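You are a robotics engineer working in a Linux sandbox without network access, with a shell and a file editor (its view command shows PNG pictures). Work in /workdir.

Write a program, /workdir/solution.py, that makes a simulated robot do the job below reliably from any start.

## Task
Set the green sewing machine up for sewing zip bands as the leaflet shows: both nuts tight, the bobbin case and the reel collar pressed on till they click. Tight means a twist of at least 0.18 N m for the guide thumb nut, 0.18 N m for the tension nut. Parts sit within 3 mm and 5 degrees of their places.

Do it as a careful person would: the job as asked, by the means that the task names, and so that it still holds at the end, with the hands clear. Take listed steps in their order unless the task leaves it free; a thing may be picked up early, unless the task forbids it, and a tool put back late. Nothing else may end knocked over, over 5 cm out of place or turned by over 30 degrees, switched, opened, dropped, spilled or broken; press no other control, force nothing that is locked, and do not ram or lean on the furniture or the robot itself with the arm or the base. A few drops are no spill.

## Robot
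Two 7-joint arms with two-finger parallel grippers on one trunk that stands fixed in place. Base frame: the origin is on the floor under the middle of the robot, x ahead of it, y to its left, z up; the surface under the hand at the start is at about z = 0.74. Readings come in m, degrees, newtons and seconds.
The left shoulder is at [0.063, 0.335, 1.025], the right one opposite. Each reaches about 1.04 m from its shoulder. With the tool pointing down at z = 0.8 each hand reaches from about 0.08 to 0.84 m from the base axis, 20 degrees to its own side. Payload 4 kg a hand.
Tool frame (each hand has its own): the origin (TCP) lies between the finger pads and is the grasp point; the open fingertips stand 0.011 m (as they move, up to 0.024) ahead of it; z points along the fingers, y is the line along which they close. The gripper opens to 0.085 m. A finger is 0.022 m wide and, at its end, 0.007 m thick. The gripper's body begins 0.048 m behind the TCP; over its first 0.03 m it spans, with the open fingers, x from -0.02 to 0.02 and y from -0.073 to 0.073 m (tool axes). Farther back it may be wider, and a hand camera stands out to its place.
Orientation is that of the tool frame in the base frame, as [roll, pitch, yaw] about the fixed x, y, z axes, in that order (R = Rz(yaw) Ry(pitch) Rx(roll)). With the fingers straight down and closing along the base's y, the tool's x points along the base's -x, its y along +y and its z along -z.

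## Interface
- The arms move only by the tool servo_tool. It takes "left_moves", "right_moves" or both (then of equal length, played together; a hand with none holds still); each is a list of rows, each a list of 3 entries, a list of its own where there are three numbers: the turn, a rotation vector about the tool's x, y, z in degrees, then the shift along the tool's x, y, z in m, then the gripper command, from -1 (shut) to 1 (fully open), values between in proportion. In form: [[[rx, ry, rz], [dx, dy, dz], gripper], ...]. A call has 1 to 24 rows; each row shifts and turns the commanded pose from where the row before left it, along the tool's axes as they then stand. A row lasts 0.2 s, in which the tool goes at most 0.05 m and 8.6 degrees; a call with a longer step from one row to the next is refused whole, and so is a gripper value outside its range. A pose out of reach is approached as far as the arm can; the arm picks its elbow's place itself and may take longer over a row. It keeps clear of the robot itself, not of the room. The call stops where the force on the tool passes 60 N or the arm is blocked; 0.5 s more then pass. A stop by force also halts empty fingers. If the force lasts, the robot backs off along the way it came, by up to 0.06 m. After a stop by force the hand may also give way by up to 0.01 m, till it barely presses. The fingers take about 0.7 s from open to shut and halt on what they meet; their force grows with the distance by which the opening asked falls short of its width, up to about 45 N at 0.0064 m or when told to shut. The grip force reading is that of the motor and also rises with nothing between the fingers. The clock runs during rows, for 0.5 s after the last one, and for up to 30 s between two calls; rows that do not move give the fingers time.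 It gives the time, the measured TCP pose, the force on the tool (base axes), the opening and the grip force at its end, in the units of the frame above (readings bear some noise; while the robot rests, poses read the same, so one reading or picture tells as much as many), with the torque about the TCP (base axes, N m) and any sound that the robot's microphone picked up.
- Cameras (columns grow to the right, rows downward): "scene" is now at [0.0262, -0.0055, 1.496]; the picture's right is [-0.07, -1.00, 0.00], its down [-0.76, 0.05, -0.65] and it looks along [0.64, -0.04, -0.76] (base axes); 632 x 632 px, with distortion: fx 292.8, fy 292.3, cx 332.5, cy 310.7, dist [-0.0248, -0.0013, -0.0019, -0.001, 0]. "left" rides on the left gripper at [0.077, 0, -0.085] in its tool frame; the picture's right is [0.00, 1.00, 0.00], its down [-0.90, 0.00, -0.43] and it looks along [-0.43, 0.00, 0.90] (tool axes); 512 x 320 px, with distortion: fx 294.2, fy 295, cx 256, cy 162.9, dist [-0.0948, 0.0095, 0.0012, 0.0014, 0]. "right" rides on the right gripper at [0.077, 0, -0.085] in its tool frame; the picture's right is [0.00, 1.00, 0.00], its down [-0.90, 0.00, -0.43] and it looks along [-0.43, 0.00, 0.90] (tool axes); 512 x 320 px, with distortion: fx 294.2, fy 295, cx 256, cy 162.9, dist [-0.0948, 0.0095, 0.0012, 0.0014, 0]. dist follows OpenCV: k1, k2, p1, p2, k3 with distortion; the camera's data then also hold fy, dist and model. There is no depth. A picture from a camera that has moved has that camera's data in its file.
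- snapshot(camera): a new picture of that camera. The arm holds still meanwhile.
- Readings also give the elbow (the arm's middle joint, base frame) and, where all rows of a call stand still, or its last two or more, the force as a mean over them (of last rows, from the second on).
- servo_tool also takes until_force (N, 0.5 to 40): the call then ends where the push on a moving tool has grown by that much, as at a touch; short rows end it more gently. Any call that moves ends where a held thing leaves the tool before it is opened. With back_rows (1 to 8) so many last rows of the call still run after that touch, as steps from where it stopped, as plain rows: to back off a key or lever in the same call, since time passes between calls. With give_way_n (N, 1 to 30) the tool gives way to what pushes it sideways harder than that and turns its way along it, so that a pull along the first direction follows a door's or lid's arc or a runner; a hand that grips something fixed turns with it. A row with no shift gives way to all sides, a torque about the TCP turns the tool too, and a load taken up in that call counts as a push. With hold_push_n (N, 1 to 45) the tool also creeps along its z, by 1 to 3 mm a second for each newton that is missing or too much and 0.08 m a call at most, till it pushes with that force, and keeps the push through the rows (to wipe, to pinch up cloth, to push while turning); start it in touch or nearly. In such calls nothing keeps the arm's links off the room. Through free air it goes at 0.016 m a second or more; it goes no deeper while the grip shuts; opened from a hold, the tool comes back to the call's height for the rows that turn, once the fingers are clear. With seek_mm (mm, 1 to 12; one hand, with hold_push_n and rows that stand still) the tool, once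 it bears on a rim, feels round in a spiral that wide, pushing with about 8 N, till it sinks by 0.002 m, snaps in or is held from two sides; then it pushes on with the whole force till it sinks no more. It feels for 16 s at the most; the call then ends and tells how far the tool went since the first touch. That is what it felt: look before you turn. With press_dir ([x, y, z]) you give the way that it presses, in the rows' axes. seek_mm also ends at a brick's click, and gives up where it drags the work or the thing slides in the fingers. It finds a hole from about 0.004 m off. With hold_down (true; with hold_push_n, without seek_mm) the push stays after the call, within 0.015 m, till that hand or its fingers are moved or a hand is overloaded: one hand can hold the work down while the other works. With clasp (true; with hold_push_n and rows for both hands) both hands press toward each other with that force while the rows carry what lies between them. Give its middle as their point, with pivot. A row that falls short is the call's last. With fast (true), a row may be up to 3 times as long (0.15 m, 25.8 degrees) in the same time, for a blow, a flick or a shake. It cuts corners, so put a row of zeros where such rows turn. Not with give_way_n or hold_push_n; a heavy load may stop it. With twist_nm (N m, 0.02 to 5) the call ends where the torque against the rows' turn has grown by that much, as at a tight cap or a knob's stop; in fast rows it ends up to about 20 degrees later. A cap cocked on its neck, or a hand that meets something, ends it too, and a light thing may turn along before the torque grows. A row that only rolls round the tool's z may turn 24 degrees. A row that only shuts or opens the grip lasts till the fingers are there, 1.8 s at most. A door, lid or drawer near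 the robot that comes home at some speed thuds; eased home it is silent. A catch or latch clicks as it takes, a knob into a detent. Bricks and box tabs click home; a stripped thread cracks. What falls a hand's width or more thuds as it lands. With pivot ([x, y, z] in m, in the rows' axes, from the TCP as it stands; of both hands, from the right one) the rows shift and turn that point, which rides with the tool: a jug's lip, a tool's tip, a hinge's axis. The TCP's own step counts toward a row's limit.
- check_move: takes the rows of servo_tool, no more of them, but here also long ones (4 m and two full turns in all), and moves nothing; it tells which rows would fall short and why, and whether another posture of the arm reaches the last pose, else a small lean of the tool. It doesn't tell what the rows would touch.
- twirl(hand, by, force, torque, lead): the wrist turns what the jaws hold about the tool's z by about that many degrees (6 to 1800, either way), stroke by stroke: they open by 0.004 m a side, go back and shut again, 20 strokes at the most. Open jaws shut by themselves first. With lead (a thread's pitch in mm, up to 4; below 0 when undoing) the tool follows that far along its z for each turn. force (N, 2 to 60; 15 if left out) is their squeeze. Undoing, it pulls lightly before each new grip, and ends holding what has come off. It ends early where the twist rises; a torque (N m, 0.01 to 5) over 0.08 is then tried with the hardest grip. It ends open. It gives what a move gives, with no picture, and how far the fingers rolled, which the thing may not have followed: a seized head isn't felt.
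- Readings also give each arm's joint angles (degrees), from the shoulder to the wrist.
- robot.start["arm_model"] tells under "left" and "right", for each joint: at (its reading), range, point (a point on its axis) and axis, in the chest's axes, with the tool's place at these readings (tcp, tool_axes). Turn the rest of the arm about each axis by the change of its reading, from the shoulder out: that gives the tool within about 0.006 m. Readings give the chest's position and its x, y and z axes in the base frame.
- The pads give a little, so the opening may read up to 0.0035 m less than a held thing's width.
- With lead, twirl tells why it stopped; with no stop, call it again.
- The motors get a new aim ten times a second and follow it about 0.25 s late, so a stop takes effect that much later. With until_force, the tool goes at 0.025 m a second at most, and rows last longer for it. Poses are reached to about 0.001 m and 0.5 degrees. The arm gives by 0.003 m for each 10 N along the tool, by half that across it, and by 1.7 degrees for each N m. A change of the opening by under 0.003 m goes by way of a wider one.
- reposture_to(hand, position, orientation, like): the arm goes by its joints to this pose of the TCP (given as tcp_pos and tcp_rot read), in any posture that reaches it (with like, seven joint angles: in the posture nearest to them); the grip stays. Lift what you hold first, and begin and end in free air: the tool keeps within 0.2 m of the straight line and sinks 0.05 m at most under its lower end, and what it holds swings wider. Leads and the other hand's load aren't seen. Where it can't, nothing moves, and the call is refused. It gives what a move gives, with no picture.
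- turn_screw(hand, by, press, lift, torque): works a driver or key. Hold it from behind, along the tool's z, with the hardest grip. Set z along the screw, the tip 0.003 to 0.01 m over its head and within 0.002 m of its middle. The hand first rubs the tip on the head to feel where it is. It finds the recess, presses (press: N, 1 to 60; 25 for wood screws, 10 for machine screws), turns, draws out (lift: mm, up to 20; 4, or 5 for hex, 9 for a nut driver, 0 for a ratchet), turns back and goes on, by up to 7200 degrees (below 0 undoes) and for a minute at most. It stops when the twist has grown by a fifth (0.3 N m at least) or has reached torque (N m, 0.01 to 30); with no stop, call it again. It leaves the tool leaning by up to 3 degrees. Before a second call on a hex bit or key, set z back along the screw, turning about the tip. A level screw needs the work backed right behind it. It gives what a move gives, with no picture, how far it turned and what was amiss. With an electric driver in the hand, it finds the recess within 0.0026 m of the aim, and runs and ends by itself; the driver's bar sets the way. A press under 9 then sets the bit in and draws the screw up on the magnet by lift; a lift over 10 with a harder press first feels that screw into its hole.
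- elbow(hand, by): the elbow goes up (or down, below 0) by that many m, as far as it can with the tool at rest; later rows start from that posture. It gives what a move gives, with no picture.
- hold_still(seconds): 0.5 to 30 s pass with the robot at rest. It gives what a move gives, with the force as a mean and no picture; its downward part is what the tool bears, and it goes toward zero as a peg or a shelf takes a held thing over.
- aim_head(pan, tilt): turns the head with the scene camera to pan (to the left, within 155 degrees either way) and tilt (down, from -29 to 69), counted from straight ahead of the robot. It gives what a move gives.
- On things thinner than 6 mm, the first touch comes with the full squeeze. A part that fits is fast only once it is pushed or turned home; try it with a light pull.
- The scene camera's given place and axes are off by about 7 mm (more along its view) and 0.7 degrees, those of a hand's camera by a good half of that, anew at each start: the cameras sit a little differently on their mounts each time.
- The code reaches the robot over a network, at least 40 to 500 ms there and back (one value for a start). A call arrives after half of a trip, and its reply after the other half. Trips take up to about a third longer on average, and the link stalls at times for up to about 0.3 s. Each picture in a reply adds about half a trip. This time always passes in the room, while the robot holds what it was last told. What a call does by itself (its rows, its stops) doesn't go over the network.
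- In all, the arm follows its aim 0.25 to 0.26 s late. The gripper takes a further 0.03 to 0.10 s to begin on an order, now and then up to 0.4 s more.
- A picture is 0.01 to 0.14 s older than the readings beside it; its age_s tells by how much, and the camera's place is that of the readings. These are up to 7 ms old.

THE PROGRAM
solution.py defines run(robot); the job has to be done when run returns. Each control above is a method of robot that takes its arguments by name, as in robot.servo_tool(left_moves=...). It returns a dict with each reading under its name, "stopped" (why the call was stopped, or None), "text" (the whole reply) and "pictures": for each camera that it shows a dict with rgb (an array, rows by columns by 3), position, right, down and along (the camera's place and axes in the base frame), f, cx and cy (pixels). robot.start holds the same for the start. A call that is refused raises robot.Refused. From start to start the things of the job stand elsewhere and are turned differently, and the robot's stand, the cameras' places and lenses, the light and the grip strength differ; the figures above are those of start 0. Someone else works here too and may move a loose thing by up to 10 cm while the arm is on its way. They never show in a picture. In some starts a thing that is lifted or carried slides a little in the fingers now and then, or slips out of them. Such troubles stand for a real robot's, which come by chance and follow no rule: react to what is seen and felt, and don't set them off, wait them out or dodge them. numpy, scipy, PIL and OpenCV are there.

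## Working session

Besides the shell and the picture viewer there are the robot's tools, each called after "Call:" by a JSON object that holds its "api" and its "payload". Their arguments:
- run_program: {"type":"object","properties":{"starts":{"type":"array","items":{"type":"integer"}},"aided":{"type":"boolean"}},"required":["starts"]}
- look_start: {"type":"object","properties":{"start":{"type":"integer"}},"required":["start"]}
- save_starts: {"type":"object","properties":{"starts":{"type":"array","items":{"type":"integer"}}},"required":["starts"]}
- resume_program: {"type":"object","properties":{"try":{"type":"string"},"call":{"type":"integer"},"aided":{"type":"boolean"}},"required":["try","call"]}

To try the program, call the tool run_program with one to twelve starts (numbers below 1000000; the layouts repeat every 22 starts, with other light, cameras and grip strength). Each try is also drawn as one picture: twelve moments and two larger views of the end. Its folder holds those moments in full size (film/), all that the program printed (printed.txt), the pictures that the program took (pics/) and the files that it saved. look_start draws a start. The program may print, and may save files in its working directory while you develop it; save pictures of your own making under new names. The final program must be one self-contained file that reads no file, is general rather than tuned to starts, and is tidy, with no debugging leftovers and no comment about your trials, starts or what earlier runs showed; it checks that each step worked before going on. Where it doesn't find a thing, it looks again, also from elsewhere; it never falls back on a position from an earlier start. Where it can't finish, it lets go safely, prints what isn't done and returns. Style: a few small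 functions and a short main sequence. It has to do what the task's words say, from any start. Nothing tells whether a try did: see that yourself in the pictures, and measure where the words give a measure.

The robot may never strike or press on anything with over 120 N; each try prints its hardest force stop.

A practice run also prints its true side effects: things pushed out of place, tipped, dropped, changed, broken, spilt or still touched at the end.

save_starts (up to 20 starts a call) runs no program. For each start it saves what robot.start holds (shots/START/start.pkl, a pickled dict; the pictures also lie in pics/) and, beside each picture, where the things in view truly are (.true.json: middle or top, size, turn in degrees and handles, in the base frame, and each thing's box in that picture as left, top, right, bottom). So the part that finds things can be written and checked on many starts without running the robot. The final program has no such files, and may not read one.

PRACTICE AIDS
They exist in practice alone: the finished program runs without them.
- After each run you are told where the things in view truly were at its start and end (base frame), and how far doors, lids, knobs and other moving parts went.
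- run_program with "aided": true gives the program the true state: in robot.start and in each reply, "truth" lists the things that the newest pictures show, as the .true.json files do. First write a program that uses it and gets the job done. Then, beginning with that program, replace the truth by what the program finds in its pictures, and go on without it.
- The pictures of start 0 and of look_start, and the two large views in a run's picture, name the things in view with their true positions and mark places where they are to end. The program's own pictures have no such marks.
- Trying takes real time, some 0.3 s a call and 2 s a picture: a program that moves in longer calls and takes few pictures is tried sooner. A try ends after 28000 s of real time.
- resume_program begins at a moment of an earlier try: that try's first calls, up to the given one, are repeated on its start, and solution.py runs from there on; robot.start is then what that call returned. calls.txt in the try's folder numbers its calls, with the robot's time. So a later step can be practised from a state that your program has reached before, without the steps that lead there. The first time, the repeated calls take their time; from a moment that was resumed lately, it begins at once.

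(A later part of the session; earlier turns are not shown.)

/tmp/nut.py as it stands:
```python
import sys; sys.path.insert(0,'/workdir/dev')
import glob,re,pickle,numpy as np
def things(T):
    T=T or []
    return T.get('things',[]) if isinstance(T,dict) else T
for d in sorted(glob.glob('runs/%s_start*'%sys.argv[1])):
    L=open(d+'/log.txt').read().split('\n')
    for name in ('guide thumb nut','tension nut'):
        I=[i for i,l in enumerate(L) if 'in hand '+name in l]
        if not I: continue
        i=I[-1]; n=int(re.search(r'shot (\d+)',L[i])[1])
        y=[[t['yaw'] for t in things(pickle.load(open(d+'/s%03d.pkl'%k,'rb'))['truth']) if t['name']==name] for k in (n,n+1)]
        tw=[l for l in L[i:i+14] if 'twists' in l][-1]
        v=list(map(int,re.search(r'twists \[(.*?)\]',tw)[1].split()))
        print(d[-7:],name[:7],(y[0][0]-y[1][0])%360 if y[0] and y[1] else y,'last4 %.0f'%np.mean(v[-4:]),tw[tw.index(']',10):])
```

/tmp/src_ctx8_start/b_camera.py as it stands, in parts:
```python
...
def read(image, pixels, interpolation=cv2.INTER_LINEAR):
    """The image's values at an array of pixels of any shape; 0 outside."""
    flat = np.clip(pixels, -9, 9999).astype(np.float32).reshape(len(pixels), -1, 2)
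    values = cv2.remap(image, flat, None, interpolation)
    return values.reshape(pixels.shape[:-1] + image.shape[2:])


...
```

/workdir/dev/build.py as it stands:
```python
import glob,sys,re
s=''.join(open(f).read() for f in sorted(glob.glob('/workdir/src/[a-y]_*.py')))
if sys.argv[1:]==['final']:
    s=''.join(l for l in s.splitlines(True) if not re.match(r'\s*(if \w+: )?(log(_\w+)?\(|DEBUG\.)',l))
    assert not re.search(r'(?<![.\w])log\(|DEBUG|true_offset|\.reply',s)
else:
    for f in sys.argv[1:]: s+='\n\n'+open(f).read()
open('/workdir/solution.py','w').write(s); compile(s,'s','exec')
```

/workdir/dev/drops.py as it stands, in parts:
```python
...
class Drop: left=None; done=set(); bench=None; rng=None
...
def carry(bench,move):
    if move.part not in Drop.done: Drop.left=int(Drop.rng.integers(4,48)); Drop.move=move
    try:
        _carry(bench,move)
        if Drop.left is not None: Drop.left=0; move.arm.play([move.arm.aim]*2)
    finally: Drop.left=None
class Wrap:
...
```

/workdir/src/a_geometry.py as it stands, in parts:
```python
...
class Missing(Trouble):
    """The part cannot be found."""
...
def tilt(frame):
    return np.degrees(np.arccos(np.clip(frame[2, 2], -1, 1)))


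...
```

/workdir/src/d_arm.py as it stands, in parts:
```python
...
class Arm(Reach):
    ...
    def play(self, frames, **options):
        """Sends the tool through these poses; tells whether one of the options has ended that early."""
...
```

Call:
{"api": "run_program", "payload": {"starts": [23,25,27,28,33,34,35,37,41,42,68,65], "aided": true}}

```text
start 23: the program ran to its end; ended at 1668 s after 886 calls; force stops 0; side effects: none; picture: runs/045_start23/film.png
truly, at the start (base frame, m): large bobbin middle [0.577, 0.365, 0.761], turned -90.0 degrees; bay cover plate middle [0.757, 0.468, 0.747], turned -114.0 degrees; zip guide middle [0.832, -0.423, 0.747], turned -130.0 degrees; tension disc middle [0.577, -0.357, 0.759], turned -90.0 degrees; tension disc middle [0.577, -0.425, 0.759], turned -90.0 degrees; tension spring middle [0.586, 0.312, 0.757], turned -109.0 degrees; cone dish middle [0.717, -0.362, 0.761], turned -90.0 degrees; small thread cone middle [0.882, -0.197, 0.791], turned -41.0 degrees; zip reel middle [0.488, 0.067, 0.755], turned -179.0 degrees; bobbin case middle [0.587, 0.253, 0.751], turned -134.0 degrees; guide thumb nut middle [0.439, -0.405, 0.748], turned 69.0 degrees; tension nut middle [0.743, 0.203, 0.751], turned -103.0 degrees; reel collar middle [0.655, 0.189, 0.756], turned -152.0 degrees
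truly, at the end (base frame, m): bay cover plate middle [0.642, 0.099, 0.78], turned -90.0 degrees; zip guide middle [0.578, 0.004, 0.783], turned -90.0 degrees; tension disc middle [0.653, -0.035, 0.961], turned 63.0 degrees; cone dish middle [0.657, -0.251, 0.761], turned -59.0 degrees; small thread cone middle [0.658, -0.251, 0.811], turned 55.0 degrees; zip reel middle [0.602, 0.192, 0.769], turned 64.0 degrees; guide thumb nut middle [0.577, -0.034, 0.789], turned -50.0 degrees; tension nut middle [0.652, -0.035, 0.991], turned -104.0 degrees; reel collar middle [0.602, 0.192, 0.791], turned 60.0 degrees; scrap tray middle [0.617, 0.62, 0.752], turned -90.0 degrees; seat spring middle [0.637, 0.825, 0.821], turned -90.0 degrees; parts block middle [0.647, -0.392, 0.748], turned -90.0 degrees

start 25: the program ran to its end; ended at 1866 s after 871 calls; force stops 0; side effects: none; picture: runs/045_start25/film.png
truly, at the start (base frame, m): large bobbin middle [0.537, 0.36, 0.761], turned -93.0 degrees; bay cover plate middle [0.699, 0.261, 0.755], turned -79.0 degrees; zip guide middle [0.711, -0.566, 0.747], turned 161.0 degrees; tension disc middle [0.522, -0.404, 0.759], turned -87.0 degrees; tension disc middle [0.526, -0.471, 0.759], turned -87.0 degrees; tension spring middle [0.512, 0.191, 0.749], turned 83.0 degrees; cone dish middle [0.662, -0.4, 0.761], turned -87.0 degrees; small thread cone middle [0.804, -0.207, 0.791], turned 36.0 degrees; zip reel middle [0.747, 0.097, 0.755], turned -16.0 degrees; bobbin case middle [0.439, 0.195, 0.746], turned 31.0 degrees; guide thumb nut middle [0.875, -0.233, 0.748], turned -59.0 degrees; tension nut middle [0.439, 0.066, 0.748], turned -73.0 degrees; reel collar middle [0.599, 0.122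, 0.756], turned 143.0 degrees
truly, at the end (base frame, m): bay cover plate middle [0.592, 0.049, 0.78], turned -90.0 degrees; zip guide middle [0.527, -0.046, 0.783], turned -90.0 degrees; tension disc middle [0.601, -0.085, 0.961], turned -6.0 degrees; cone dish middle [0.607, -0.301, 0.761], turned -23.0 degrees; small thread cone middle [0.607, -0.302, 0.811], turned 63.0 degrees; zip reel middle [0.551, 0.142, 0.769], turned -114.0 degrees; guide thumb nut middle [0.527, -0.084, 0.789], turned 73.0 degrees; tension nut middle [0.602, -0.085, 0.991], turned -125.0 degrees; reel collar middle [0.552, 0.142, 0.791], turned 126.0 degrees; brass thumb nut middle [0.587, 0.775, 0.86], turned -90.0 degrees; scrap tray middle [0.567, 0.57, 0.752], turned -90.0 degrees; seat spring middle [0.587, 0.775, 0.821], turned -90.0 degrees; parts block middle [0.594, -0.434, 0.748], turned -87.0 degrees; mounting bar middle [0.587, 0.86, 0.862], turned -90.0 degrees; parts block middle [0.605, 0.324, 0.748], turned -93.0 degrees

start 27: the program ran to its end; ended at 1428 s after 756 calls; force stops 0; side effects: none; picture: runs/045_start27/film.png
truly, at the start (base frame, m): large bobbin middle [0.502, 0.457, 0.761], turned -91.0 degrees; bay cover plate middle [0.653, 0.249, 0.757], turned -161.0 degrees; zip guide middle [0.699, -0.442, 0.754], turned -149.0 degrees; tension disc middle [0.528, -0.363, 0.759], turned -79.0 degrees; tension disc middle [0.541, -0.43, 0.759], turned -79.0 degrees; tension spring middle [0.459, 0.119, 0.749], turned -102.0 degrees; cone dish middle [0.667, -0.342, 0.761], turned -79.0 degrees; small thread cone middle [0.827, -0.116, 0.791], turned 23.0 degrees; zip reel middle [0.829, 0.017, 0.755], turned 50.0 degrees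; bobbin case middle [0.757, 0.372, 0.746], turned 113.0 degrees; guide thumb nut middle [0.624, -0.219, 0.758], turned -129.0 degrees; tension nut middle [0.485, 0.315, 0.748], turned 17.0 degrees; reel collar middle [0.763, 0.478, 0.746], turned -87.0 degrees
truly, at the end (base frame, m): bay cover plate middle [0.592, 0.148, 0.78], turned -90.0 degrees; zip guide middle [0.528, 0.054, 0.783], turned -90.0 degrees; tension disc middle [0.601, 0.015, 0.961], turned 83.0 degrees; cone dish middle [0.607, -0.203, 0.761], turned -35.0 degrees; small thread cone middle [0.608, -0.203, 0.811], turned 110.0 degrees; zip reel middle [0.551, 0.243, 0.769], turned 134.0 degrees; guide thumb nut middle [0.527, 0.016, 0.789], turned 95.0 degrees; tension nut middle [0.602, 0.015, 0.991], turned 139.0 degrees; reel collar middle [0.552, 0.242, 0.791], turned 137.0 degrees; scrap tray middle [0.567, 0.67, 0.752], turned -90.0 degrees; parts block middle [0.572, 0.423, 0.748], turned -91.0 degrees; parts block middle [0.604, -0.384, 0.748], turned -79.0 degrees; folded yellow t-shirt middle [0.439, -0.875, 0.771], turned -89.0 degrees; seat spring middle [0.587, 0.875, 0.821], turned -90.0 degrees; folded yellow t-shirt middle [0.442, -0.87, 0.75], turned -91.0 degrees

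start 28: the program ran to its end; ended at 1477 s after 801 calls; force stops 0; side effects: none; picture: runs/045_start28/film.png
truly, at the start (base frame, m): large bobbin middle [0.568, 0.387, 0.761], turned -99.0 degrees; bay cover plate middle [0.7, 0.409, 0.754], turned 51.0 degrees; zip guide middle [0.464, -0.537, 0.747], turned -144.0 degrees; tension disc middle [0.526, -0.352, 0.759], turned -88.0 degrees; tension disc middle [0.528, -0.42, 0.759], turned -88.0 degrees; tension spring middle [0.702, 0.09, 0.749], turned 41.0 degrees; cone dish middle [0.666, -0.352, 0.761], turned -88.0 degrees; small thread cone middle [0.594, -0.534, 0.791], turned 77.0 degrees; bobbin case middle [0.602, 0.196, 0.756], turned 9.0 degrees; guide thumb nut middle [0.859, -0.125, 0.748], turned -144.0 degrees; tension nut middle [0.662, 0.178, 0.758], turned -28.0 degrees; reel collar middle [0.387, 0.11, 0.746], turned -14.0 degrees
truly, at the end (base frame, m): bay cover plate middle [0.591, 0.099, 0.78], turned -90.0 degrees; zip guide middle [0.526, 0.004, 0.783], turned -90.0 degrees; tension disc middle [0.601, -0.035, 0.961], turned 32.0 degrees; cone dish middle [0.608, -0.251, 0.761], turned -39.0 degrees; small thread cone middle [0.608, -0.252, 0.811], turned 156.0 degrees; zip reel middle [0.553, 0.193, 0.769], turned -31.0 degrees; guide thumb nut middle [0.527, -0.034, 0.789], turned 120.0 degrees; tension nut middle [0.602, -0.035, 0.991], turned 59.0 degrees; reel collar middle [0.552, 0.192, 0.791], turned -15.0 degrees; scrap tray middle [0.567, 0.62, 0.752], turned -90.0 degrees; seat spring middle [0.587, 0.825, 0.821], turned -90.0 degrees; parts block middle [0.597, -0.385, 0.748], turned -88.0 degrees; parts block middle [0.633, 0.344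, 0.748], turned -99.0 degrees; mounting bar middle [0.587, 0.91, 0.862], turned -90.0 degrees

start 33: the program ran to its end; ended at 1809 s after 888 calls; force stops 0; side effects: none; picture: runs/045_start33/film.png
truly, at the start (base frame, m): large bobbin middle [0.577, 0.415, 0.761], turned -90.0 degrees; bay cover plate middle [0.46, 0.198, 0.747], turned -22.0 degrees; zip guide middle [0.79, -0.158, 0.747], turned 89.0 degrees; tension disc middle [0.544, -0.383, 0.759], turned -70.0 degrees; tension disc middle [0.568, -0.447, 0.759], turned -70.0 degrees; tension spring middle [0.532, 0.102, 0.749], turned 27.0 degrees; cone dish middle [0.677, -0.339, 0.761], turned -70.0 degrees; small thread cone middle [0.482, -0.042, 0.791], turned -124.0 degrees; bobbin case middle [0.662, 0.47, 0.746], turned 90.0 degrees; guide thumb nut middle [0.821, -0.249, 0.748], turned 48.0 degrees; tension nut middle [0.733, 0.292, 0.751], turned 16.0 degrees; reel collar middle [0.535, 0.223, 0.753], turned 20.0 degrees
truly, at the end (base frame, m): bay cover plate middle [0.643, 0.148, 0.78], turned -90.0 degrees; zip guide middle [0.577, 0.054, 0.783], turned -90.0 degrees; tension disc middle [0.653, 0.015, 0.961], turned 81.0 degrees; cone dish middle [0.657, -0.203, 0.761], turned -10.0 degrees; small thread cone middle [0.658, -0.201, 0.811], turned -120.0 degrees; zip reel middle [0.602, 0.243, 0.769], turned -162.0 degrees; guide thumb nut middle [0.577, 0.016, 0.789], turned 53.0 degrees; tension nut middle [0.652, 0.015, 0.991], turned 166.0 degrees; reel collar middle [0.602, 0.242, 0.791], turned -37.0 degrees; scrap tray middle [0.617, 0.67, 0.752], turned -90.0 degrees; parts block middle [0.622, -0.391, 0.748], turned -70.0 degrees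; folded yellow t-shirt middle [0.489, -0.875, 0.771], turned -89.0 degrees; parts block middle [0.647, 0.382, 0.748], turned -90.0 degrees; folded yellow t-shirt middle [0.492, -0.871, 0.75], turned -91.0 degrees

start 34: the program ran to its end; ended at 1701 s after 888 calls; force stops 0; side effects: none; picture: runs/045_start34/film.png
truly, at the start (base frame, m): large bobbin middle [0.527, 0.415, 0.761], turned -90.0 degrees; bay cover plate middle [0.733, 0.462, 0.752], turned 64.0 degrees; zip guide middle [0.765, 0.042, 0.747], turned 49.0 degrees; tension disc middle [0.525, -0.303, 0.759], turned -88.0 degrees; tension disc middle [0.527, -0.371, 0.759], turned -88.0 degrees; tension spring middle [0.454, 0.246, 0.749], turned 146.0 degrees; cone dish middle [0.666, -0.304, 0.761], turned -88.0 degrees; small thread cone middle [0.557, -0.486, 0.791], turned 125.0 degrees; zip reel middle [0.738, 0.269, 0.755], turned 83.0 degrees; bobbin case middle [0.602, 0.269, 0.756], turned 124.0 degrees; tension nut middle [0.353, 0.346, 0.748], turned -171.0 degrees; reel collar middle [0.543, 0.506, 0.746], turned -125.0 degrees
truly, at the end (base frame, m): bay cover plate middle [0.591, 0.148, 0.78], turned -90.0 degrees; zip guide middle [0.526, 0.054, 0.783], turned -90.0 degrees; tension disc middle [0.602, 0.015, 0.954], turned 66.0 degrees; tension disc middle [0.602, 0.014, 0.961], turned 77.0 degrees; cone dish middle [0.606, -0.202, 0.761], turned -45.0 degrees; small thread cone middle [0.607, -0.203, 0.811], turned 150.0 degrees; zip reel middle [0.551, 0.242, 0.769], turned -74.0 degrees; guide thumb nut middle [0.527, 0.016, 0.789], turned 37.0 degrees; tension nut middle [0.602, 0.015, 0.991], turned -139.0 degrees; reel collar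 middle [0.552, 0.242, 0.791], turned 28.0 degrees; scrap tray middle [0.567, 0.67, 0.752], turned -90.0 degrees; parts block middle [0.597, 0.382, 0.748], turned -90.0 degrees; folded yellow t-shirt middle [0.439, -0.875, 0.771], turned -89.0 degrees; parts block middle [0.596, -0.336, 0.748], turned -88.0 degrees; seat spring middle [0.587, 0.875, 0.821], turned -90.0 degrees; folded yellow t-shirt middle [0.442, -0.871, 0.75], turned -91.0 degrees

start 35: the program ran to its end; ended at 1623 s after 878 calls; force stops 0; side effects: none; picture: runs/045_start35/film.png
truly, at the start (base frame, m): large bobbin middle [0.518, 0.303, 0.761], turned -88.0 degrees; bay cover plate middle [0.675, 0.284, 0.755], turned 152.0 degrees; zip guide middle [0.888, -0.204, 0.747], turned 106.0 degrees; tension disc middle [0.552, -0.425, 0.759], turned -86.0 degrees; tension disc middle [0.557, -0.493, 0.759], turned -86.0 degrees; tension spring middle [0.524, 0.375, 0.749], turned 160.0 degrees; cone dish middle [0.692, -0.421, 0.761], turned -86.0 degrees; small thread cone middle [0.785, -0.417, 0.791], turned 174.0 degrees; zip reel middle [0.382, -0.011, 0.755], turned 169.0 degrees; bobbin case middle [0.712, 0.378, 0.746], turned 152.0 degrees; guide thumb nut middle [0.462, -0.498, 0.748], turned 64.0 degrees; tension nut middle [0.535, 0.437, 0.748], turned 37.0 degrees; reel collar middle [0.775, 0.039, 0.746], turned -51.0 degrees
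truly, at the end (base frame, m): bay cover plate middle [0.592, 0.048, 0.78], turned -91.0 degrees; zip guide middle [0.527, -0.046, 0.783], turned -90.0 degrees; tension disc middle [0.602, -0.084, 0.961], turned 99.0 degrees; tension disc middle [0.601, -0.085, 0.954], turned 79.0 degrees; cone dish middle [0.607, -0.303, 0.761], turned -21.0 degrees; small thread cone middle [0.607, -0.303, 0.811], turned -141.0 degrees; zip reel middle [0.552, 0.141, 0.769], turned 65.0 degrees; guide thumb nut middle [0.527, -0.084, 0.789], turned -77.0 degrees; tension nut middle [0.602, -0.085, 0.991], turned 122.0 degrees; reel collar middle [0.552, 0.142, 0.791], turned 45.0 degrees; brass thumb nut middle [0.587, 0.775, 0.86], turned -90.0 degrees; scrap tray middle [0.567, 0.57, 0.752], turned -90.0 degrees; seat spring middle [0.587, 0.775, 0.821], turned -90.0 degrees; parts block middle [0.624, -0.455, 0.748], turned -86.0 degrees; mounting bar middle [0.587, 0.86, 0.862], turned -90.0 degrees

start 37: the program ran to its end; ended at 1429 s after 730 calls; force stops 0; side effects: none; picture: runs/045_start37/film.png
truly, at the start (base frame, m): large bobbin middle [0.536, 0.431, 0.761], turned -90.0 degrees; bay cover plate middle [0.387, 0.376, 0.747], turned 137.0 degrees; zip guide middle [0.357, -0.148, 0.747], turned -141.0 degrees; tension disc middle [0.554, -0.352, 0.759], turned -62.0 degrees; tension disc middle [0.586, -0.412, 0.759], turned -62.0 degrees; tension spring middle [0.466, 0.325, 0.749], turned -95.0 degrees; cone dish middle [0.68, -0.29, 0.761], turned -62.0 degrees; small thread cone middle [0.804, -0.08, 0.791], turned 77.0 degrees; zip reel middle [0.329, 0.118, 0.755], turned -171.0 degrees; bobbin case middle [0.528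, 0.513, 0.746], turned 178.0 degrees; guide thumb nut middle [0.387, -0.231, 0.748], turned 54.0 degrees; tension nut middle [0.447, 0.052, 0.748], turned 134.0 degrees; reel collar middle [0.718, 0.275, 0.746], turned 152.0 degrees
truly, at the end (base frame, m): bay cover plate middle [0.592, 0.148, 0.78], turned -91.0 degrees; zip guide middle [0.528, 0.053, 0.783], turned -90.0 degrees; tension disc middle [0.602, 0.014, 0.954], turned 68.0 degrees; tension disc middle [0.603, 0.015, 0.961], turned 98.0 degrees; tension spring middle [0.601, 0.015, 0.974], turned 13.0 degrees; cone dish middle [0.607, -0.202, 0.761], turned -13.0 degrees; small thread cone middle [0.608, -0.202, 0.811], turned 167.0 degrees; zip reel middle [0.552, 0.242, 0.769], turned -71.0 degrees; guide thumb nut middle [0.527, 0.016, 0.789], turned -95.0 degrees; tension nut middle [0.602, 0.015, 0.991], turned 8.0 degrees; reel collar middle [0.552, 0.242, 0.791], turned -29.0 degrees; scrap tray middle [0.567, 0.67, 0.752], turned -90.0 degrees; parts block middle [0.606, 0.398, 0.748], turned -90.0 degrees; folded yellow t-shirt middle [0.439, -0.875, 0.771], turned -89.0 degrees; seat spring middle [0.587, 0.875, 0.821], turned -90.0 degrees; folded yellow t-shirt middle [0.442, -0.871, 0.75], turned -91.0 degrees

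start 41: the program ran to its end; ended at 1621 s after 796 calls; force stops 0; side effects: none; picture: runs/045_start41/film.png
truly, at the start (base frame, m): large bobbin middle [0.472, 0.459, 0.761], turned -99.0 degrees; bay cover plate middle [0.664, 0.272, 0.757], turned 104.0 degrees; zip guide middle [0.824, -0.306, 0.747], turned 95.0 degrees; tension disc middle [0.484, -0.292, 0.759], turned -115.0 degrees; tension disc middle [0.455, -0.354, 0.759], turned -115.0 degrees; tension spring middle [0.476, 0.122, 0.749], turned -2.0 degrees; cone dish middle [0.608, -0.356, 0.761], turned -115.0 degrees; small thread cone middle [0.803, 0.001, 0.791], turned -132.0 degrees; zip reel middle [0.714, 0.424, 0.755], turned 2.0 degrees; bobbin case middle [0.442, 0.067, 0.746], turned 27.0 degrees; guide thumb nut middle [0.645, -0.208, 0.758], turned 40.0 degrees; tension nut middle [0.473, 0.225, 0.754], turned 89.0 degrees; reel collar middle [0.356, 0.19, 0.746], turned -148.0 degrees
truly, at the end (base frame, m): bay cover plate middle [0.592, 0.148, 0.78], turned -90.0 degrees; zip guide middle [0.527, 0.054, 0.783], turned -90.0 degrees; tension disc middle [0.601, 0.015, 0.961], turned 51.0 degrees; cone dish middle [0.607, -0.201, 0.761], turned -80.0 degrees; small thread cone middle [0.607, -0.202, 0.811], turned -68.0 degrees; zip reel middle [0.552, 0.242, 0.769], turned -162.0 degrees; guide thumb nut middle [0.527, 0.016, 0.789], turned -112.0 degrees; tension nut middle [0.602, 0.015, 0.991], turned 49.0 degrees; reel collar middle [0.552, 0.242, 0.791], turned -42.0 degrees; scrap tray middle [0.567, 0.67, 0.752], turned -90.0 degrees; parts block middle [0.536, 0.415, 0.748], turned -99.0 degrees; parts block middle [0.532, -0.354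, 0.748], turned -115.0 degrees; folded yellow t-shirt middle [0.439, -0.875, 0.771], turned -89.0 degrees; seat spring middle [0.587, 0.875, 0.821], turned -90.0 degrees; folded yellow t-shirt middle [0.442, -0.871, 0.75], turned -91.0 degrees

start 42: the program ran to its end; ended at 1506 s after 766 calls; force stops 0; side effects: none; picture: runs/045_start42/film.png
truly, at the start (base frame, m): large bobbin middle [0.523, 0.407, 0.761], turned -91.0 degrees; bay cover plate middle [0.679, 0.351, 0.755], turned 92.0 degrees; zip guide middle [0.535, -0.214, 0.757], turned 113.0 degrees; tension disc middle [0.48, -0.308, 0.759], turned -91.0 degrees; tension disc middle [0.479, -0.376, 0.759], turned -91.0 degrees; tension spring middle [0.697, 0.465, 0.749], turned -14.0 degrees; cone dish middle [0.62, -0.314, 0.761], turned -91.0 degrees; small thread cone middle [0.721, -0.479, 0.791], turned -30.0 degrees; zip reel middle [0.425, 0.032, 0.755], turned -142.0 degrees; bobbin case middle [0.458, 0.485, 0.746], turned -179.0 degrees; guide thumb nut middle [0.765, -0.188, 0.748], turned -20.0 degrees; tension nut middle [0.633, 0.521, 0.748], turned 13.0 degrees; parts block middle [0.549, -0.343, 0.748], turned -91.0 degrees
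truly, at the end (base frame, m): bay cover plate middle [0.593, 0.147, 0.78], turned -90.0 degrees; zip guide middle [0.527, 0.054, 0.783], turned -90.0 degrees; tension disc middle [0.602, 0.014, 0.954], turned 171.0 degrees; tension disc middle [0.602, 0.015, 0.961], turned -176.0 degrees; tension spring middle [0.602, 0.015, 0.974], turned 70.0 degrees; cone dish middle [0.607, -0.202, 0.761], turned -56.0 degrees; small thread cone middle [0.608, -0.202, 0.811], turned 52.0 degrees; zip reel middle [0.553, 0.242, 0.769], turned 3.0 degrees; guide thumb nut middle [0.527, 0.016, 0.789], turned -89.0 degrees; tension nut middle [0.602, 0.015, 0.991], turned -152.0 degrees; reel collar middle [0.552, 0.242, 0.791], turned 170.0 degrees; scrap tray middle [0.567, 0.67, 0.752], turned -90.0 degrees; parts block middle [0.549, -0.343, 0.748], turned -91.0 degrees; parts block middle [0.592, 0.373, 0.748], turned -91.0 degrees; folded yellow t-shirt middle [0.439, -0.875, 0.771], turned -89.0 degrees; folded yellow t-shirt middle [0.442, -0.871, 0.75], turned -91.0 degrees

start 68: the program ran to its end; ended at 2535 s after 1025 calls; force stops 0; side effects: none; picture: runs/045_start68/film.png
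truly, at the start (base frame, m): large bobbin middle [0.577, 0.415, 0.761], turned -90.0 degrees; bay cover plate middle [0.468, 0.425, 0.747], turned 3.0 degrees; zip guide middle [0.622, -0.21, 0.757], turned -151.0 degrees; tension disc middle [0.488, -0.33, 0.759], turned -98.0 degrees; tension disc middle [0.479, -0.397, 0.759], turned -98.0 degrees; tension spring middle [0.59, 0.482, 0.749], turned 46.0 degrees; cone dish middle [0.626, -0.353, 0.761], turned -98.0 degrees; small thread cone middle [0.488, -0.177, 0.791], turned -130.0 degrees; zip reel middle [0.71, 0.523, 0.755], turned -20.0 degrees; bobbin case middle [0.516, 0.027, 0.746], turned 30.0 degrees; tension nut middle [0.498, 0.327, 0.748], turned 108.0 degrees; reel collar middle [0.794, 0.088, 0.746], turned -169.0 degrees
truly, at the end (base frame, m): bay cover plate middle [0.641, 0.148, 0.78], turned -90.0 degrees; zip guide middle [0.577, 0.054, 0.783], turned -90.0 degrees; tension disc middle [0.652, 0.015, 0.954], turned 63.0 degrees; tension disc middle [0.652, 0.014, 0.961], turned 71.0 degrees; tension spring middle [0.651, 0.015, 0.974], turned 145.0 degrees; cone dish middle [0.658, -0.201, 0.761], turned -57.0 degrees; small thread cone middle [0.657, -0.202, 0.811], turned -154.0 degrees; zip reel middle [0.601, 0.241, 0.769], turned -30.0 degrees; guide thumb nut middle [0.577, 0.016, 0.789], turned -54.0 degrees; tension nut middle [0.652, 0.015, 0.991], turned -153.0 degrees; reel collar middle [0.602, 0.242, 0.791], turned -69.0 degrees; scrap tray middle [0.617, 0.67, 0.752], turned -90.0 degrees; parts block middle [0.552, -0.374, 0.748], turned -98.0 degrees; folded yellow t-shirt middle [0.489, -0.875, 0.771], turned -89.0 degrees; parts block middle [0.647, 0.382,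 0.748], turned -90.0 degrees; folded yellow t-shirt middle [0.492, -0.871, 0.75], turned -91.0 degrees

start 65: the program ran to its end; ended at 1732 s after 817 calls; force stops 0; side effects: none; picture: runs/045_start65/film.png
truly, at the start (base frame, m): large bobbin middle [0.532, 0.407, 0.761], turned -88.0 degrees; bay cover plate middle [0.474, 0.323, 0.753], turned 116.0 degrees; zip guide middle [0.433, -0.365, 0.747], turned -9.0 degrees; tension disc middle [0.551, -0.306, 0.759], turned -85.0 degrees; tension disc middle [0.558, -0.374, 0.759], turned -85.0 degrees; tension spring middle [0.596, 0.145, 0.767], turned 40.0 degrees; cone dish middle [0.691, -0.298, 0.761], turned -85.0 degrees; zip reel middle [0.78, -0.009, 0.755], turned -34.0 degrees; bobbin case middle [0.483, 0.222, 0.753], turned -36.0 degrees; guide thumb nut middle [0.698, -0.467, 0.748], turned 137.0 degrees; tension nut middle [0.509, 0.468, 0.748], turned 68.0 degrees; reel collar middle [0.705, 0.233, 0.746], turned -49.0 degrees
truly, at the end (base frame, m): bay cover plate middle [0.591, 0.149, 0.78], turned -90.0 degrees; zip guide middle [0.527, 0.053, 0.783], turned -90.0 degrees; tension disc middle [0.601, 0.015, 0.954], turned 69.0 degrees; tension disc middle [0.602, 0.015, 0.961], turned 78.0 degrees; cone dish middle [0.607, -0.203, 0.761], turned -32.0 degrees; small thread cone middle [0.607, -0.203, 0.811], turned 75.0 degrees; zip reel middle [0.552, 0.242, 0.769], turned 14.0 degrees; guide thumb nut middle [0.527, 0.016, 0.789], turned 79.0 degrees; tension nut middle [0.602, 0.015, 0.991], turned 169.0 degrees; reel collar middle [0.552, 0.242, 0.791], turned 15.0 degrees; scrap tray middle [0.567, 0.67, 0.752], turned -90.0 degrees; parts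 block middle [0.605, 0.38, 0.748], turned -90.0 degrees; folded yellow t-shirt middle [0.439, -0.875, 0.771], turned -89.0 degrees; seat spring middle [0.587, 0.875, 0.821], turned -90.0 degrees; folded yellow t-shirt middle [0.442, -0.871, 0.75], turned -91.0 degrees; parts block middle [0.624, -0.334, 0.748], turned -85.0 degrees
```

```bash
cd /workdir; python dev/sum.py 45 9 | cut -c1-150; python /tmp/nut.py 045 | cut -c1-200; grep -h "bears a" runs/045*/log.txt | awk '{print $(NF-2)}' | tr '\n' ' '; cat runs/045*/log.txt | grep -o "heard.*" | sort | uniq -c
```

```text
== 045_start23
[439] sought short -0.5 [ 0.9 -0.3] None []
[1490] in hand small thread cone shot 86 support 0.67 [-2.5 -0. -0.5] tilt 1.1 true [-0.1, 0.2, -0.3], 0, None
[1668] END
== 045_start25
[181] gripped off [ 1.1 -0.6 -0.4] opening -8.3 [ 0.2 -0.2 -0.3]
[181] TROUBLE bobbin case the fingers have no proper hold of it
[1018] TROUBLE tension disc it slipped out of the fingers
[1274] seated tension spring support 0.30 [-0.2 -0.2 0.1] tilt 0.3 [] true [0.4, 0.3, 0.4], 0, None
[1601] in hand cone dish shot 89 support 0.53 [0.1 0. 0.5] tilt 2.6 true [ 0.2, -0. , 2.1], 3, None
[1866] END
== 045_start27
[941] seated tension spring support 0.27 [-0.4 -0.6 -0.1] tilt 0.0 [] true [-0.5, -0.9, 0.4], 0, None
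[1428] END
== 045_start28
[990] seated tension spring support 0.33 [-0.3 -0.9 0. ] tilt 0.6 [] true [ 0.3, -0.6, 0.4], 0, None
[1278] gripped off [ 0.4 -0.4 1.3] opening 1.1 [-0.3 -0.1 1.8]
[1341] in hand small thread cone shot 76 support 0.50 [-2.9 0. 0.7] tilt 1.2 true [ 0.3, 0.1, -0.2], 0, None
[1477] END
== 045_start33
[1599] in hand small thread cone shot 82 support 0.51 [-2.9 -0. 0.7] tilt 0.7 true [-0.1, -0.5, -0.7], 1, None
[1809] END
== 045_start34
[185] pressed short 1.2 [-0.7 2.5 -0.8] []
[195] pressed short -1.3 [1.2 0. 3.4] []
[201] pressed short -1.4 [-0.2 -0.2 2.4] []
[205] pressed short -1.5 [ 0.2 -0.2 1.6] []
[210] TROUBLE bobbin case it does not go onto its seat
[274] gripped off [ 1.5 -1. 2.1] opening -1.0 [0.4 0.5 2.9]
[275] TROUBLE bobbin case it slipped out of the fingers
[1571] in hand small thread cone shot 86 support 0.47 [-2.6 0.2 0.6] tilt 1.1 true [ 0.4, -0. , -0. ], 0, None
[1702] END
== 045_start35
[301] in hand bay cover plate shot 35 support 0.34 [0.5 0.1 0.5] tilt 0.2 true [ 0.2, -0.2, 1.7], 4, -0.1
[331] sought short 0.0 [ 0.2 -1. ] None []
[1098] in hand tension spring shot 63 support 0.28 [-0.1 -0.1 0. ] tilt 0.4 true [ 0.3, -0.1, 0.2], 0, None
[1107] seated tension spring support 0.26 [-0.1 -0.8 -0.2] tilt 0.2 [] true [ 0.4, -0.7, 0.4], 0, None
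[1623] END
== 045_start37
[332] sought short -0.8 [-0.1 -0.7] None []
[1429] END
== 045_start41
[1621] END
== 045_start42
[284] TROUBLE bay cover plate it slipped out of the fingers
[1296] in hand small thread cone shot 79 support 0.49 [-2.5 0.1 0.8] tilt 0.9 true [ 0.7, -0.5, -0.1], 0, None
[1506] END
== 045_start65
[548] sought short -0.2 [-0.4 0.6] None []
[1225] gripped off [ 0.2 -0.4 2.5] opening 0.4 [ 0.1 -1.2 3.1]
[1540] in hand small thread cone shot 86 support 0.45 [-2.7 0. 0.4] tilt 1.2 true [ 0.9, -0.4, -0.6], 0, None
[1587] hover zip reel support 0.05 [-0.6 -0.1 0. ]
[1587] TROUBLE zip reel it is no longer where it was seen
[1732] END
== 045_start68
[320] hover bay cover plate support 0.04 [-0.4 -0.2 0. ]
[320] TROUBLE bay cover plate it is no longer where it was seen
[514] slid 0.2 lead 0.0 [0. 1.4 0.2] 44.0
[520] slid 0.5 lead 6.7 [-3.6 8.7 0.7] 44.0
[525] slid 1.0 lead 11.4 [-7.4 12.5 1.1] 44.0
[531] slid 1.3 lead 14.7 [-8.5 15.4 0.8] 44.0
[536] slid 1.7 lead 17.3 [-9.9 17.3 1. ] 44.0
[542] slid 1.8 lead 19.4 [-11.9 19. 2.1] 44.0
[548] slid 2.4 lead 20.8 [-12.8 19.8 1.8] 44.0
start23 guide t 31.0 last4 29 ] 11 at 2199 []
start23 tension 33.0 last4 29 ] 15 at 2193 []
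start25 guide t 30.0 last4 32 ] 9 at 2208 []
start25 tension 33.0 last4 29 ] 14 at 2204 []
start27 guide t 28.0 last4 28 ] 8 at 2186 []
start27 tension 31.0 last4 28 ] 19 at 2211 []
start28 guide t 34.0 last4 28 ] 4 at 2244 []
start28 tension 33.0 last4 27 ] 18 at 2208 []
start33 guide t 34.0 last4 35 ] 14 at 2210 []
start33 tension 33.0 last4 30 ] 15 at 2202 []
start34 guide t 26.0 last4 25 ] 31 at 2240 []
start34 tension 32.0 last4 26 ] 26 at 2227 []
start35 guide t 56.0 last4 27 ] 9 at 2219 []
start35 tension 29.0 last4 28 ] 12 at 2191 []
start37 guide t 29.0 last4 29 ] 9 at 2202 []
start37 tension 36.0 last4 32 ] 21 at 2209 []
start41 guide t 28.0 last4 30 ] 9 at 2186 []
start41 tension 32.0 last4 28 ] 18 at 2203 []
start42 guide t 33.0 last4 34 ] 9 at 2191 []
start42 tension 30.0 last4 27 ] 13 at 2195 []
start65 guide t 31.0 last4 32 ] 9 at 2201 []
start65 tension 32.0 last4 29 ] 15 at 2200 []
start68 guide t 28.0 last4 28 ] 5 at 2207 []
start68 tension 31.0 last4 26 ] 22 at 2231 []
0.29 0.29 0.32 0.28 measured 0.28 0.28 measured 0.28 0.27 0.35 0.29 measured measured measured measured measured 0.25 0.26 measured 0.27 0.27 0.29 0.32 0.29 0.28 measured 0.34 0.27 0.32 0.29 measured 0.28 0.26      24 heard 'snap'
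```

```bash
cd /workdir && for s in 34 25; do awk '/inspect bobbin case/{f=1} /inspect large bobbin/{f=0} f' runs/045_start$s/log.txt | grep -v "REACH\|PRINT" | sed -E 's/np.float64//; s/array//g; s/stopped in row . \(.* hand\)://' | tr -s ' ' | cut -c1-170; echo; done
```

```text
[ 148] inspect bobbin case [602. 269. 751.] -> (([601.5, 268.9, 750. ]), 0, 'sure 0.68', 'shots', 20, 'true', (([ 0.5, 0.1, -0.5]), 0, None))
[ 148] MOVE fit bobbin case left w 33.5 lean -12 tilt 0 [601, 268, 779, 60, 6, 10] 16 0.0 0.0 -> [591, 148, 788, 313, 8, -9] 10 5.7 0.0
[ 154] hover bobbin case support 0.66 [ 0.1 0.5 -0. ]
[ 161] gripped off [ 0.6 0.7 -0.5] opening 0.5 [-0.1 0. 0.1]
[ 180] in hand bobbin case shot 23 support 0.58 [-1.1 0.3 0.1] tilt 0.1 true (([-0.1, 0.2, -0.2]), 0, None)
[ 182] lowered 3 short 1.1 [-0.6 0.3 -0.2] []
[ 185] pressed short 1.2 [-0.7 2.5 -0.8] []
[ 192] sought short -0.5 [-0.2 -0.2] it sank and bears again, or is held from two sides; the commanded pose is now the measured one []
[ 195] pressed short -1.3 [1.2 0. 3.4] []
[ 199] sought short -1.4 [-1. 0.2] it sank and bears again, or is held from two sides; the commanded pose is now the measured one []
[ 201] pressed short -1.4 [-0.2 -0.2 2.4] []
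[ 203] sought short -1.4 [-0.9 0.2] it sank and bears again, or is held from two sides; the commanded pose is now the measured one []
[ 205] pressed short -1.5 [ 0.2 -0.2 1.6] []
[ 210] sought short -1.3 [-0.6 0.3] it sank and bears again, or is held from two sides; the commanded pose is now the measured one []
[ 210] TROUBLE bobbin case it does not go onto its seat
[ 246] inspect bobbin case [399. -1. 739.] -> (([399.7, -0.3, 740. ]), 0, 'sure 0.62', 'shots', 24, 'true', (([-0.7, -0.7, -0.5]), 0, None))
[ 246] MOVE fit bobbin case left w 33.5 lean -12 tilt 0 [400, 0, 769, 193, -12, -3] 16 0.0 0.0 -> [591, 148, 788, 313, 8, -9] 10 5.7 0.0
[ 266] hover bobbin case support 0.71 [-0.9 -0.8 -0. ]
[ 274] gripped off [ 1.5 -1. 2.1] opening -1.0 [0.4 0.5 2.9]
[ 275] TROUBLE bobbin case it slipped out of the fingers
[ 275] opening 25.6 force [ 0.5 -0.6 0.2]
[ 297] inspect bobbin case [398. -2. 740.] -> (([398.7, 2.1, 740. ]), 0, 'sure 0.67', 'shots', 27, 'true', (([-0.7, -0.1, -0.5]), 0, None))
[ 297] MOVE fit bobbin case left w 33.5 lean -12 tilt 0 [398, 2, 769, 50, 8, 9] 16 0.0 0.0 -> [591, 148, 788, 313, 8, -9] 10 5.7 0.0
[ 318] hover bobbin case support 0.74 [-0.9 0. -0. ]
[ 326] gripped off [-0.4 -0.3 0.1] opening 0.5 [-0. -0.2 0.1]
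[ 345] in hand bobbin case shot 30 support 0.58 [-0.3 0.3 0.3] tilt 0.2 true (([ 0.6, 0.3, -0.2]), 0, None)
[ 348] heard 'snap'
[ 348] lowered 3 short -0.3 [ 3.3 -0.9 -0.9] ['snap']
[ 350] pressed short -0.3 [ 2.4 -0.3 0.3] ['snap']
[ 354] seated bobbin case support 0.63 [ 0.7 0. -0.5] tilt 0.4 ['snap'] true (([0.1, 0.1, 0.1]), 0, None)

[ 165] inspect bobbin case [439. 195. 741.] -> (([437.9, 196. , 740. ]), 0, 'sure 0.74', 'shots', 20, 'true', (([ 1.1, -1. , -0.5]), 0, None))
[ 165] MOVE fit bobbin case left w 33.5 lean -18 tilt 0 [438, 195, 770, 90, 0, 18] 16 0.0 0.0 -> [593, 49, 788, 242, -8, -16] 10 4.7 0.0
[ 174] hover bobbin case support 0.80 [ 0.2 -0.2 -0. ]
[ 181] gripped off [ 1.1 -0.6 -0.4] opening -8.3 [ 0.2 -0.2 -0.3]
[ 181] opening 25.2 force [ 0.2 -0.2 -0.3]
[ 181] TROUBLE bobbin case the fingers have no proper hold of it
[ 181] opening 25.2 force [ 0.2 -0.2 -0.3]
[ 214] inspect bobbin case [439. 196. 740.] -> (([507.5, 226. , 740. ]), 0, 'sure 0.74', 'shots', 25, 'true', (([ 0.5, -0. , -0.5]), 0, None))
[ 214] MOVE fit bobbin case left w 33.5 lean -18 tilt 0 [507, 225, 770, 80, 3, 18] 16 0.0 0.0 -> [593, 49, 788, 242, -8, -16] 10 4.7 0.0
[ 221] hover bobbin case support 0.68 [ 0.2 0.4 -0. ]
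[ 229] gripped off [ 0. -0.5 0.1] opening -0.3 [0.1 0.1 0.1]
[ 247] in hand bobbin case shot 28 support 0.55 [-0.9 0.5 -0.1] tilt 0.4 true (([ 0. , -0.3, -0.6]), 1, None)
[ 250] heard 'snap'
[ 250] lowered 3 short -0.7 [ 1.8 -0.7 0.1] ['snap']
[ 252] pressed short -0.7 [ 2.8 -1.6 -0.2] ['snap']
[ 258] seated bobbin case support 0.62 [ 0.4 -0.8 0.1] tilt 1.5 ['snap'] true (([ 0.1, -0.1, 0.1]), 0, None)
```

```bash
cd /workdir && python - <<'E'
s=open('dev/drops.py').read()
s=s.replace("Drop.rng.integers(4,48)","Drop.rng.integers(20,50)").replace("        if Drop.left is not None: Drop.left=0; move.arm.play([move.arm.aim]*2)\n","")
s+='''
_aside=plan_aside
def plan_aside(bench,part):
    global STEEP
    if 55<tilt(part.pose)<125 and not part.shifts:
        keep,STEEP=STEEP,()
        try: m=_aside(bench,part)
        finally: STEEP=keep
        if m: return m
    return _aside(bench,part)
_nm=next_move; NG={}
def next_move(bench,part):
    try: return _nm(bench,part)
    except Missing: raise
    except Trouble:
        NG[part]=NG.get(part,0)+1
        if NG[part]>2: raise Missing('no grip three times')
        raise
'''
open('dev/drops.py','w').write(s)
E
python dev/build.py dev/hooks.py dev/drops.py
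```

```text
(no output)
```

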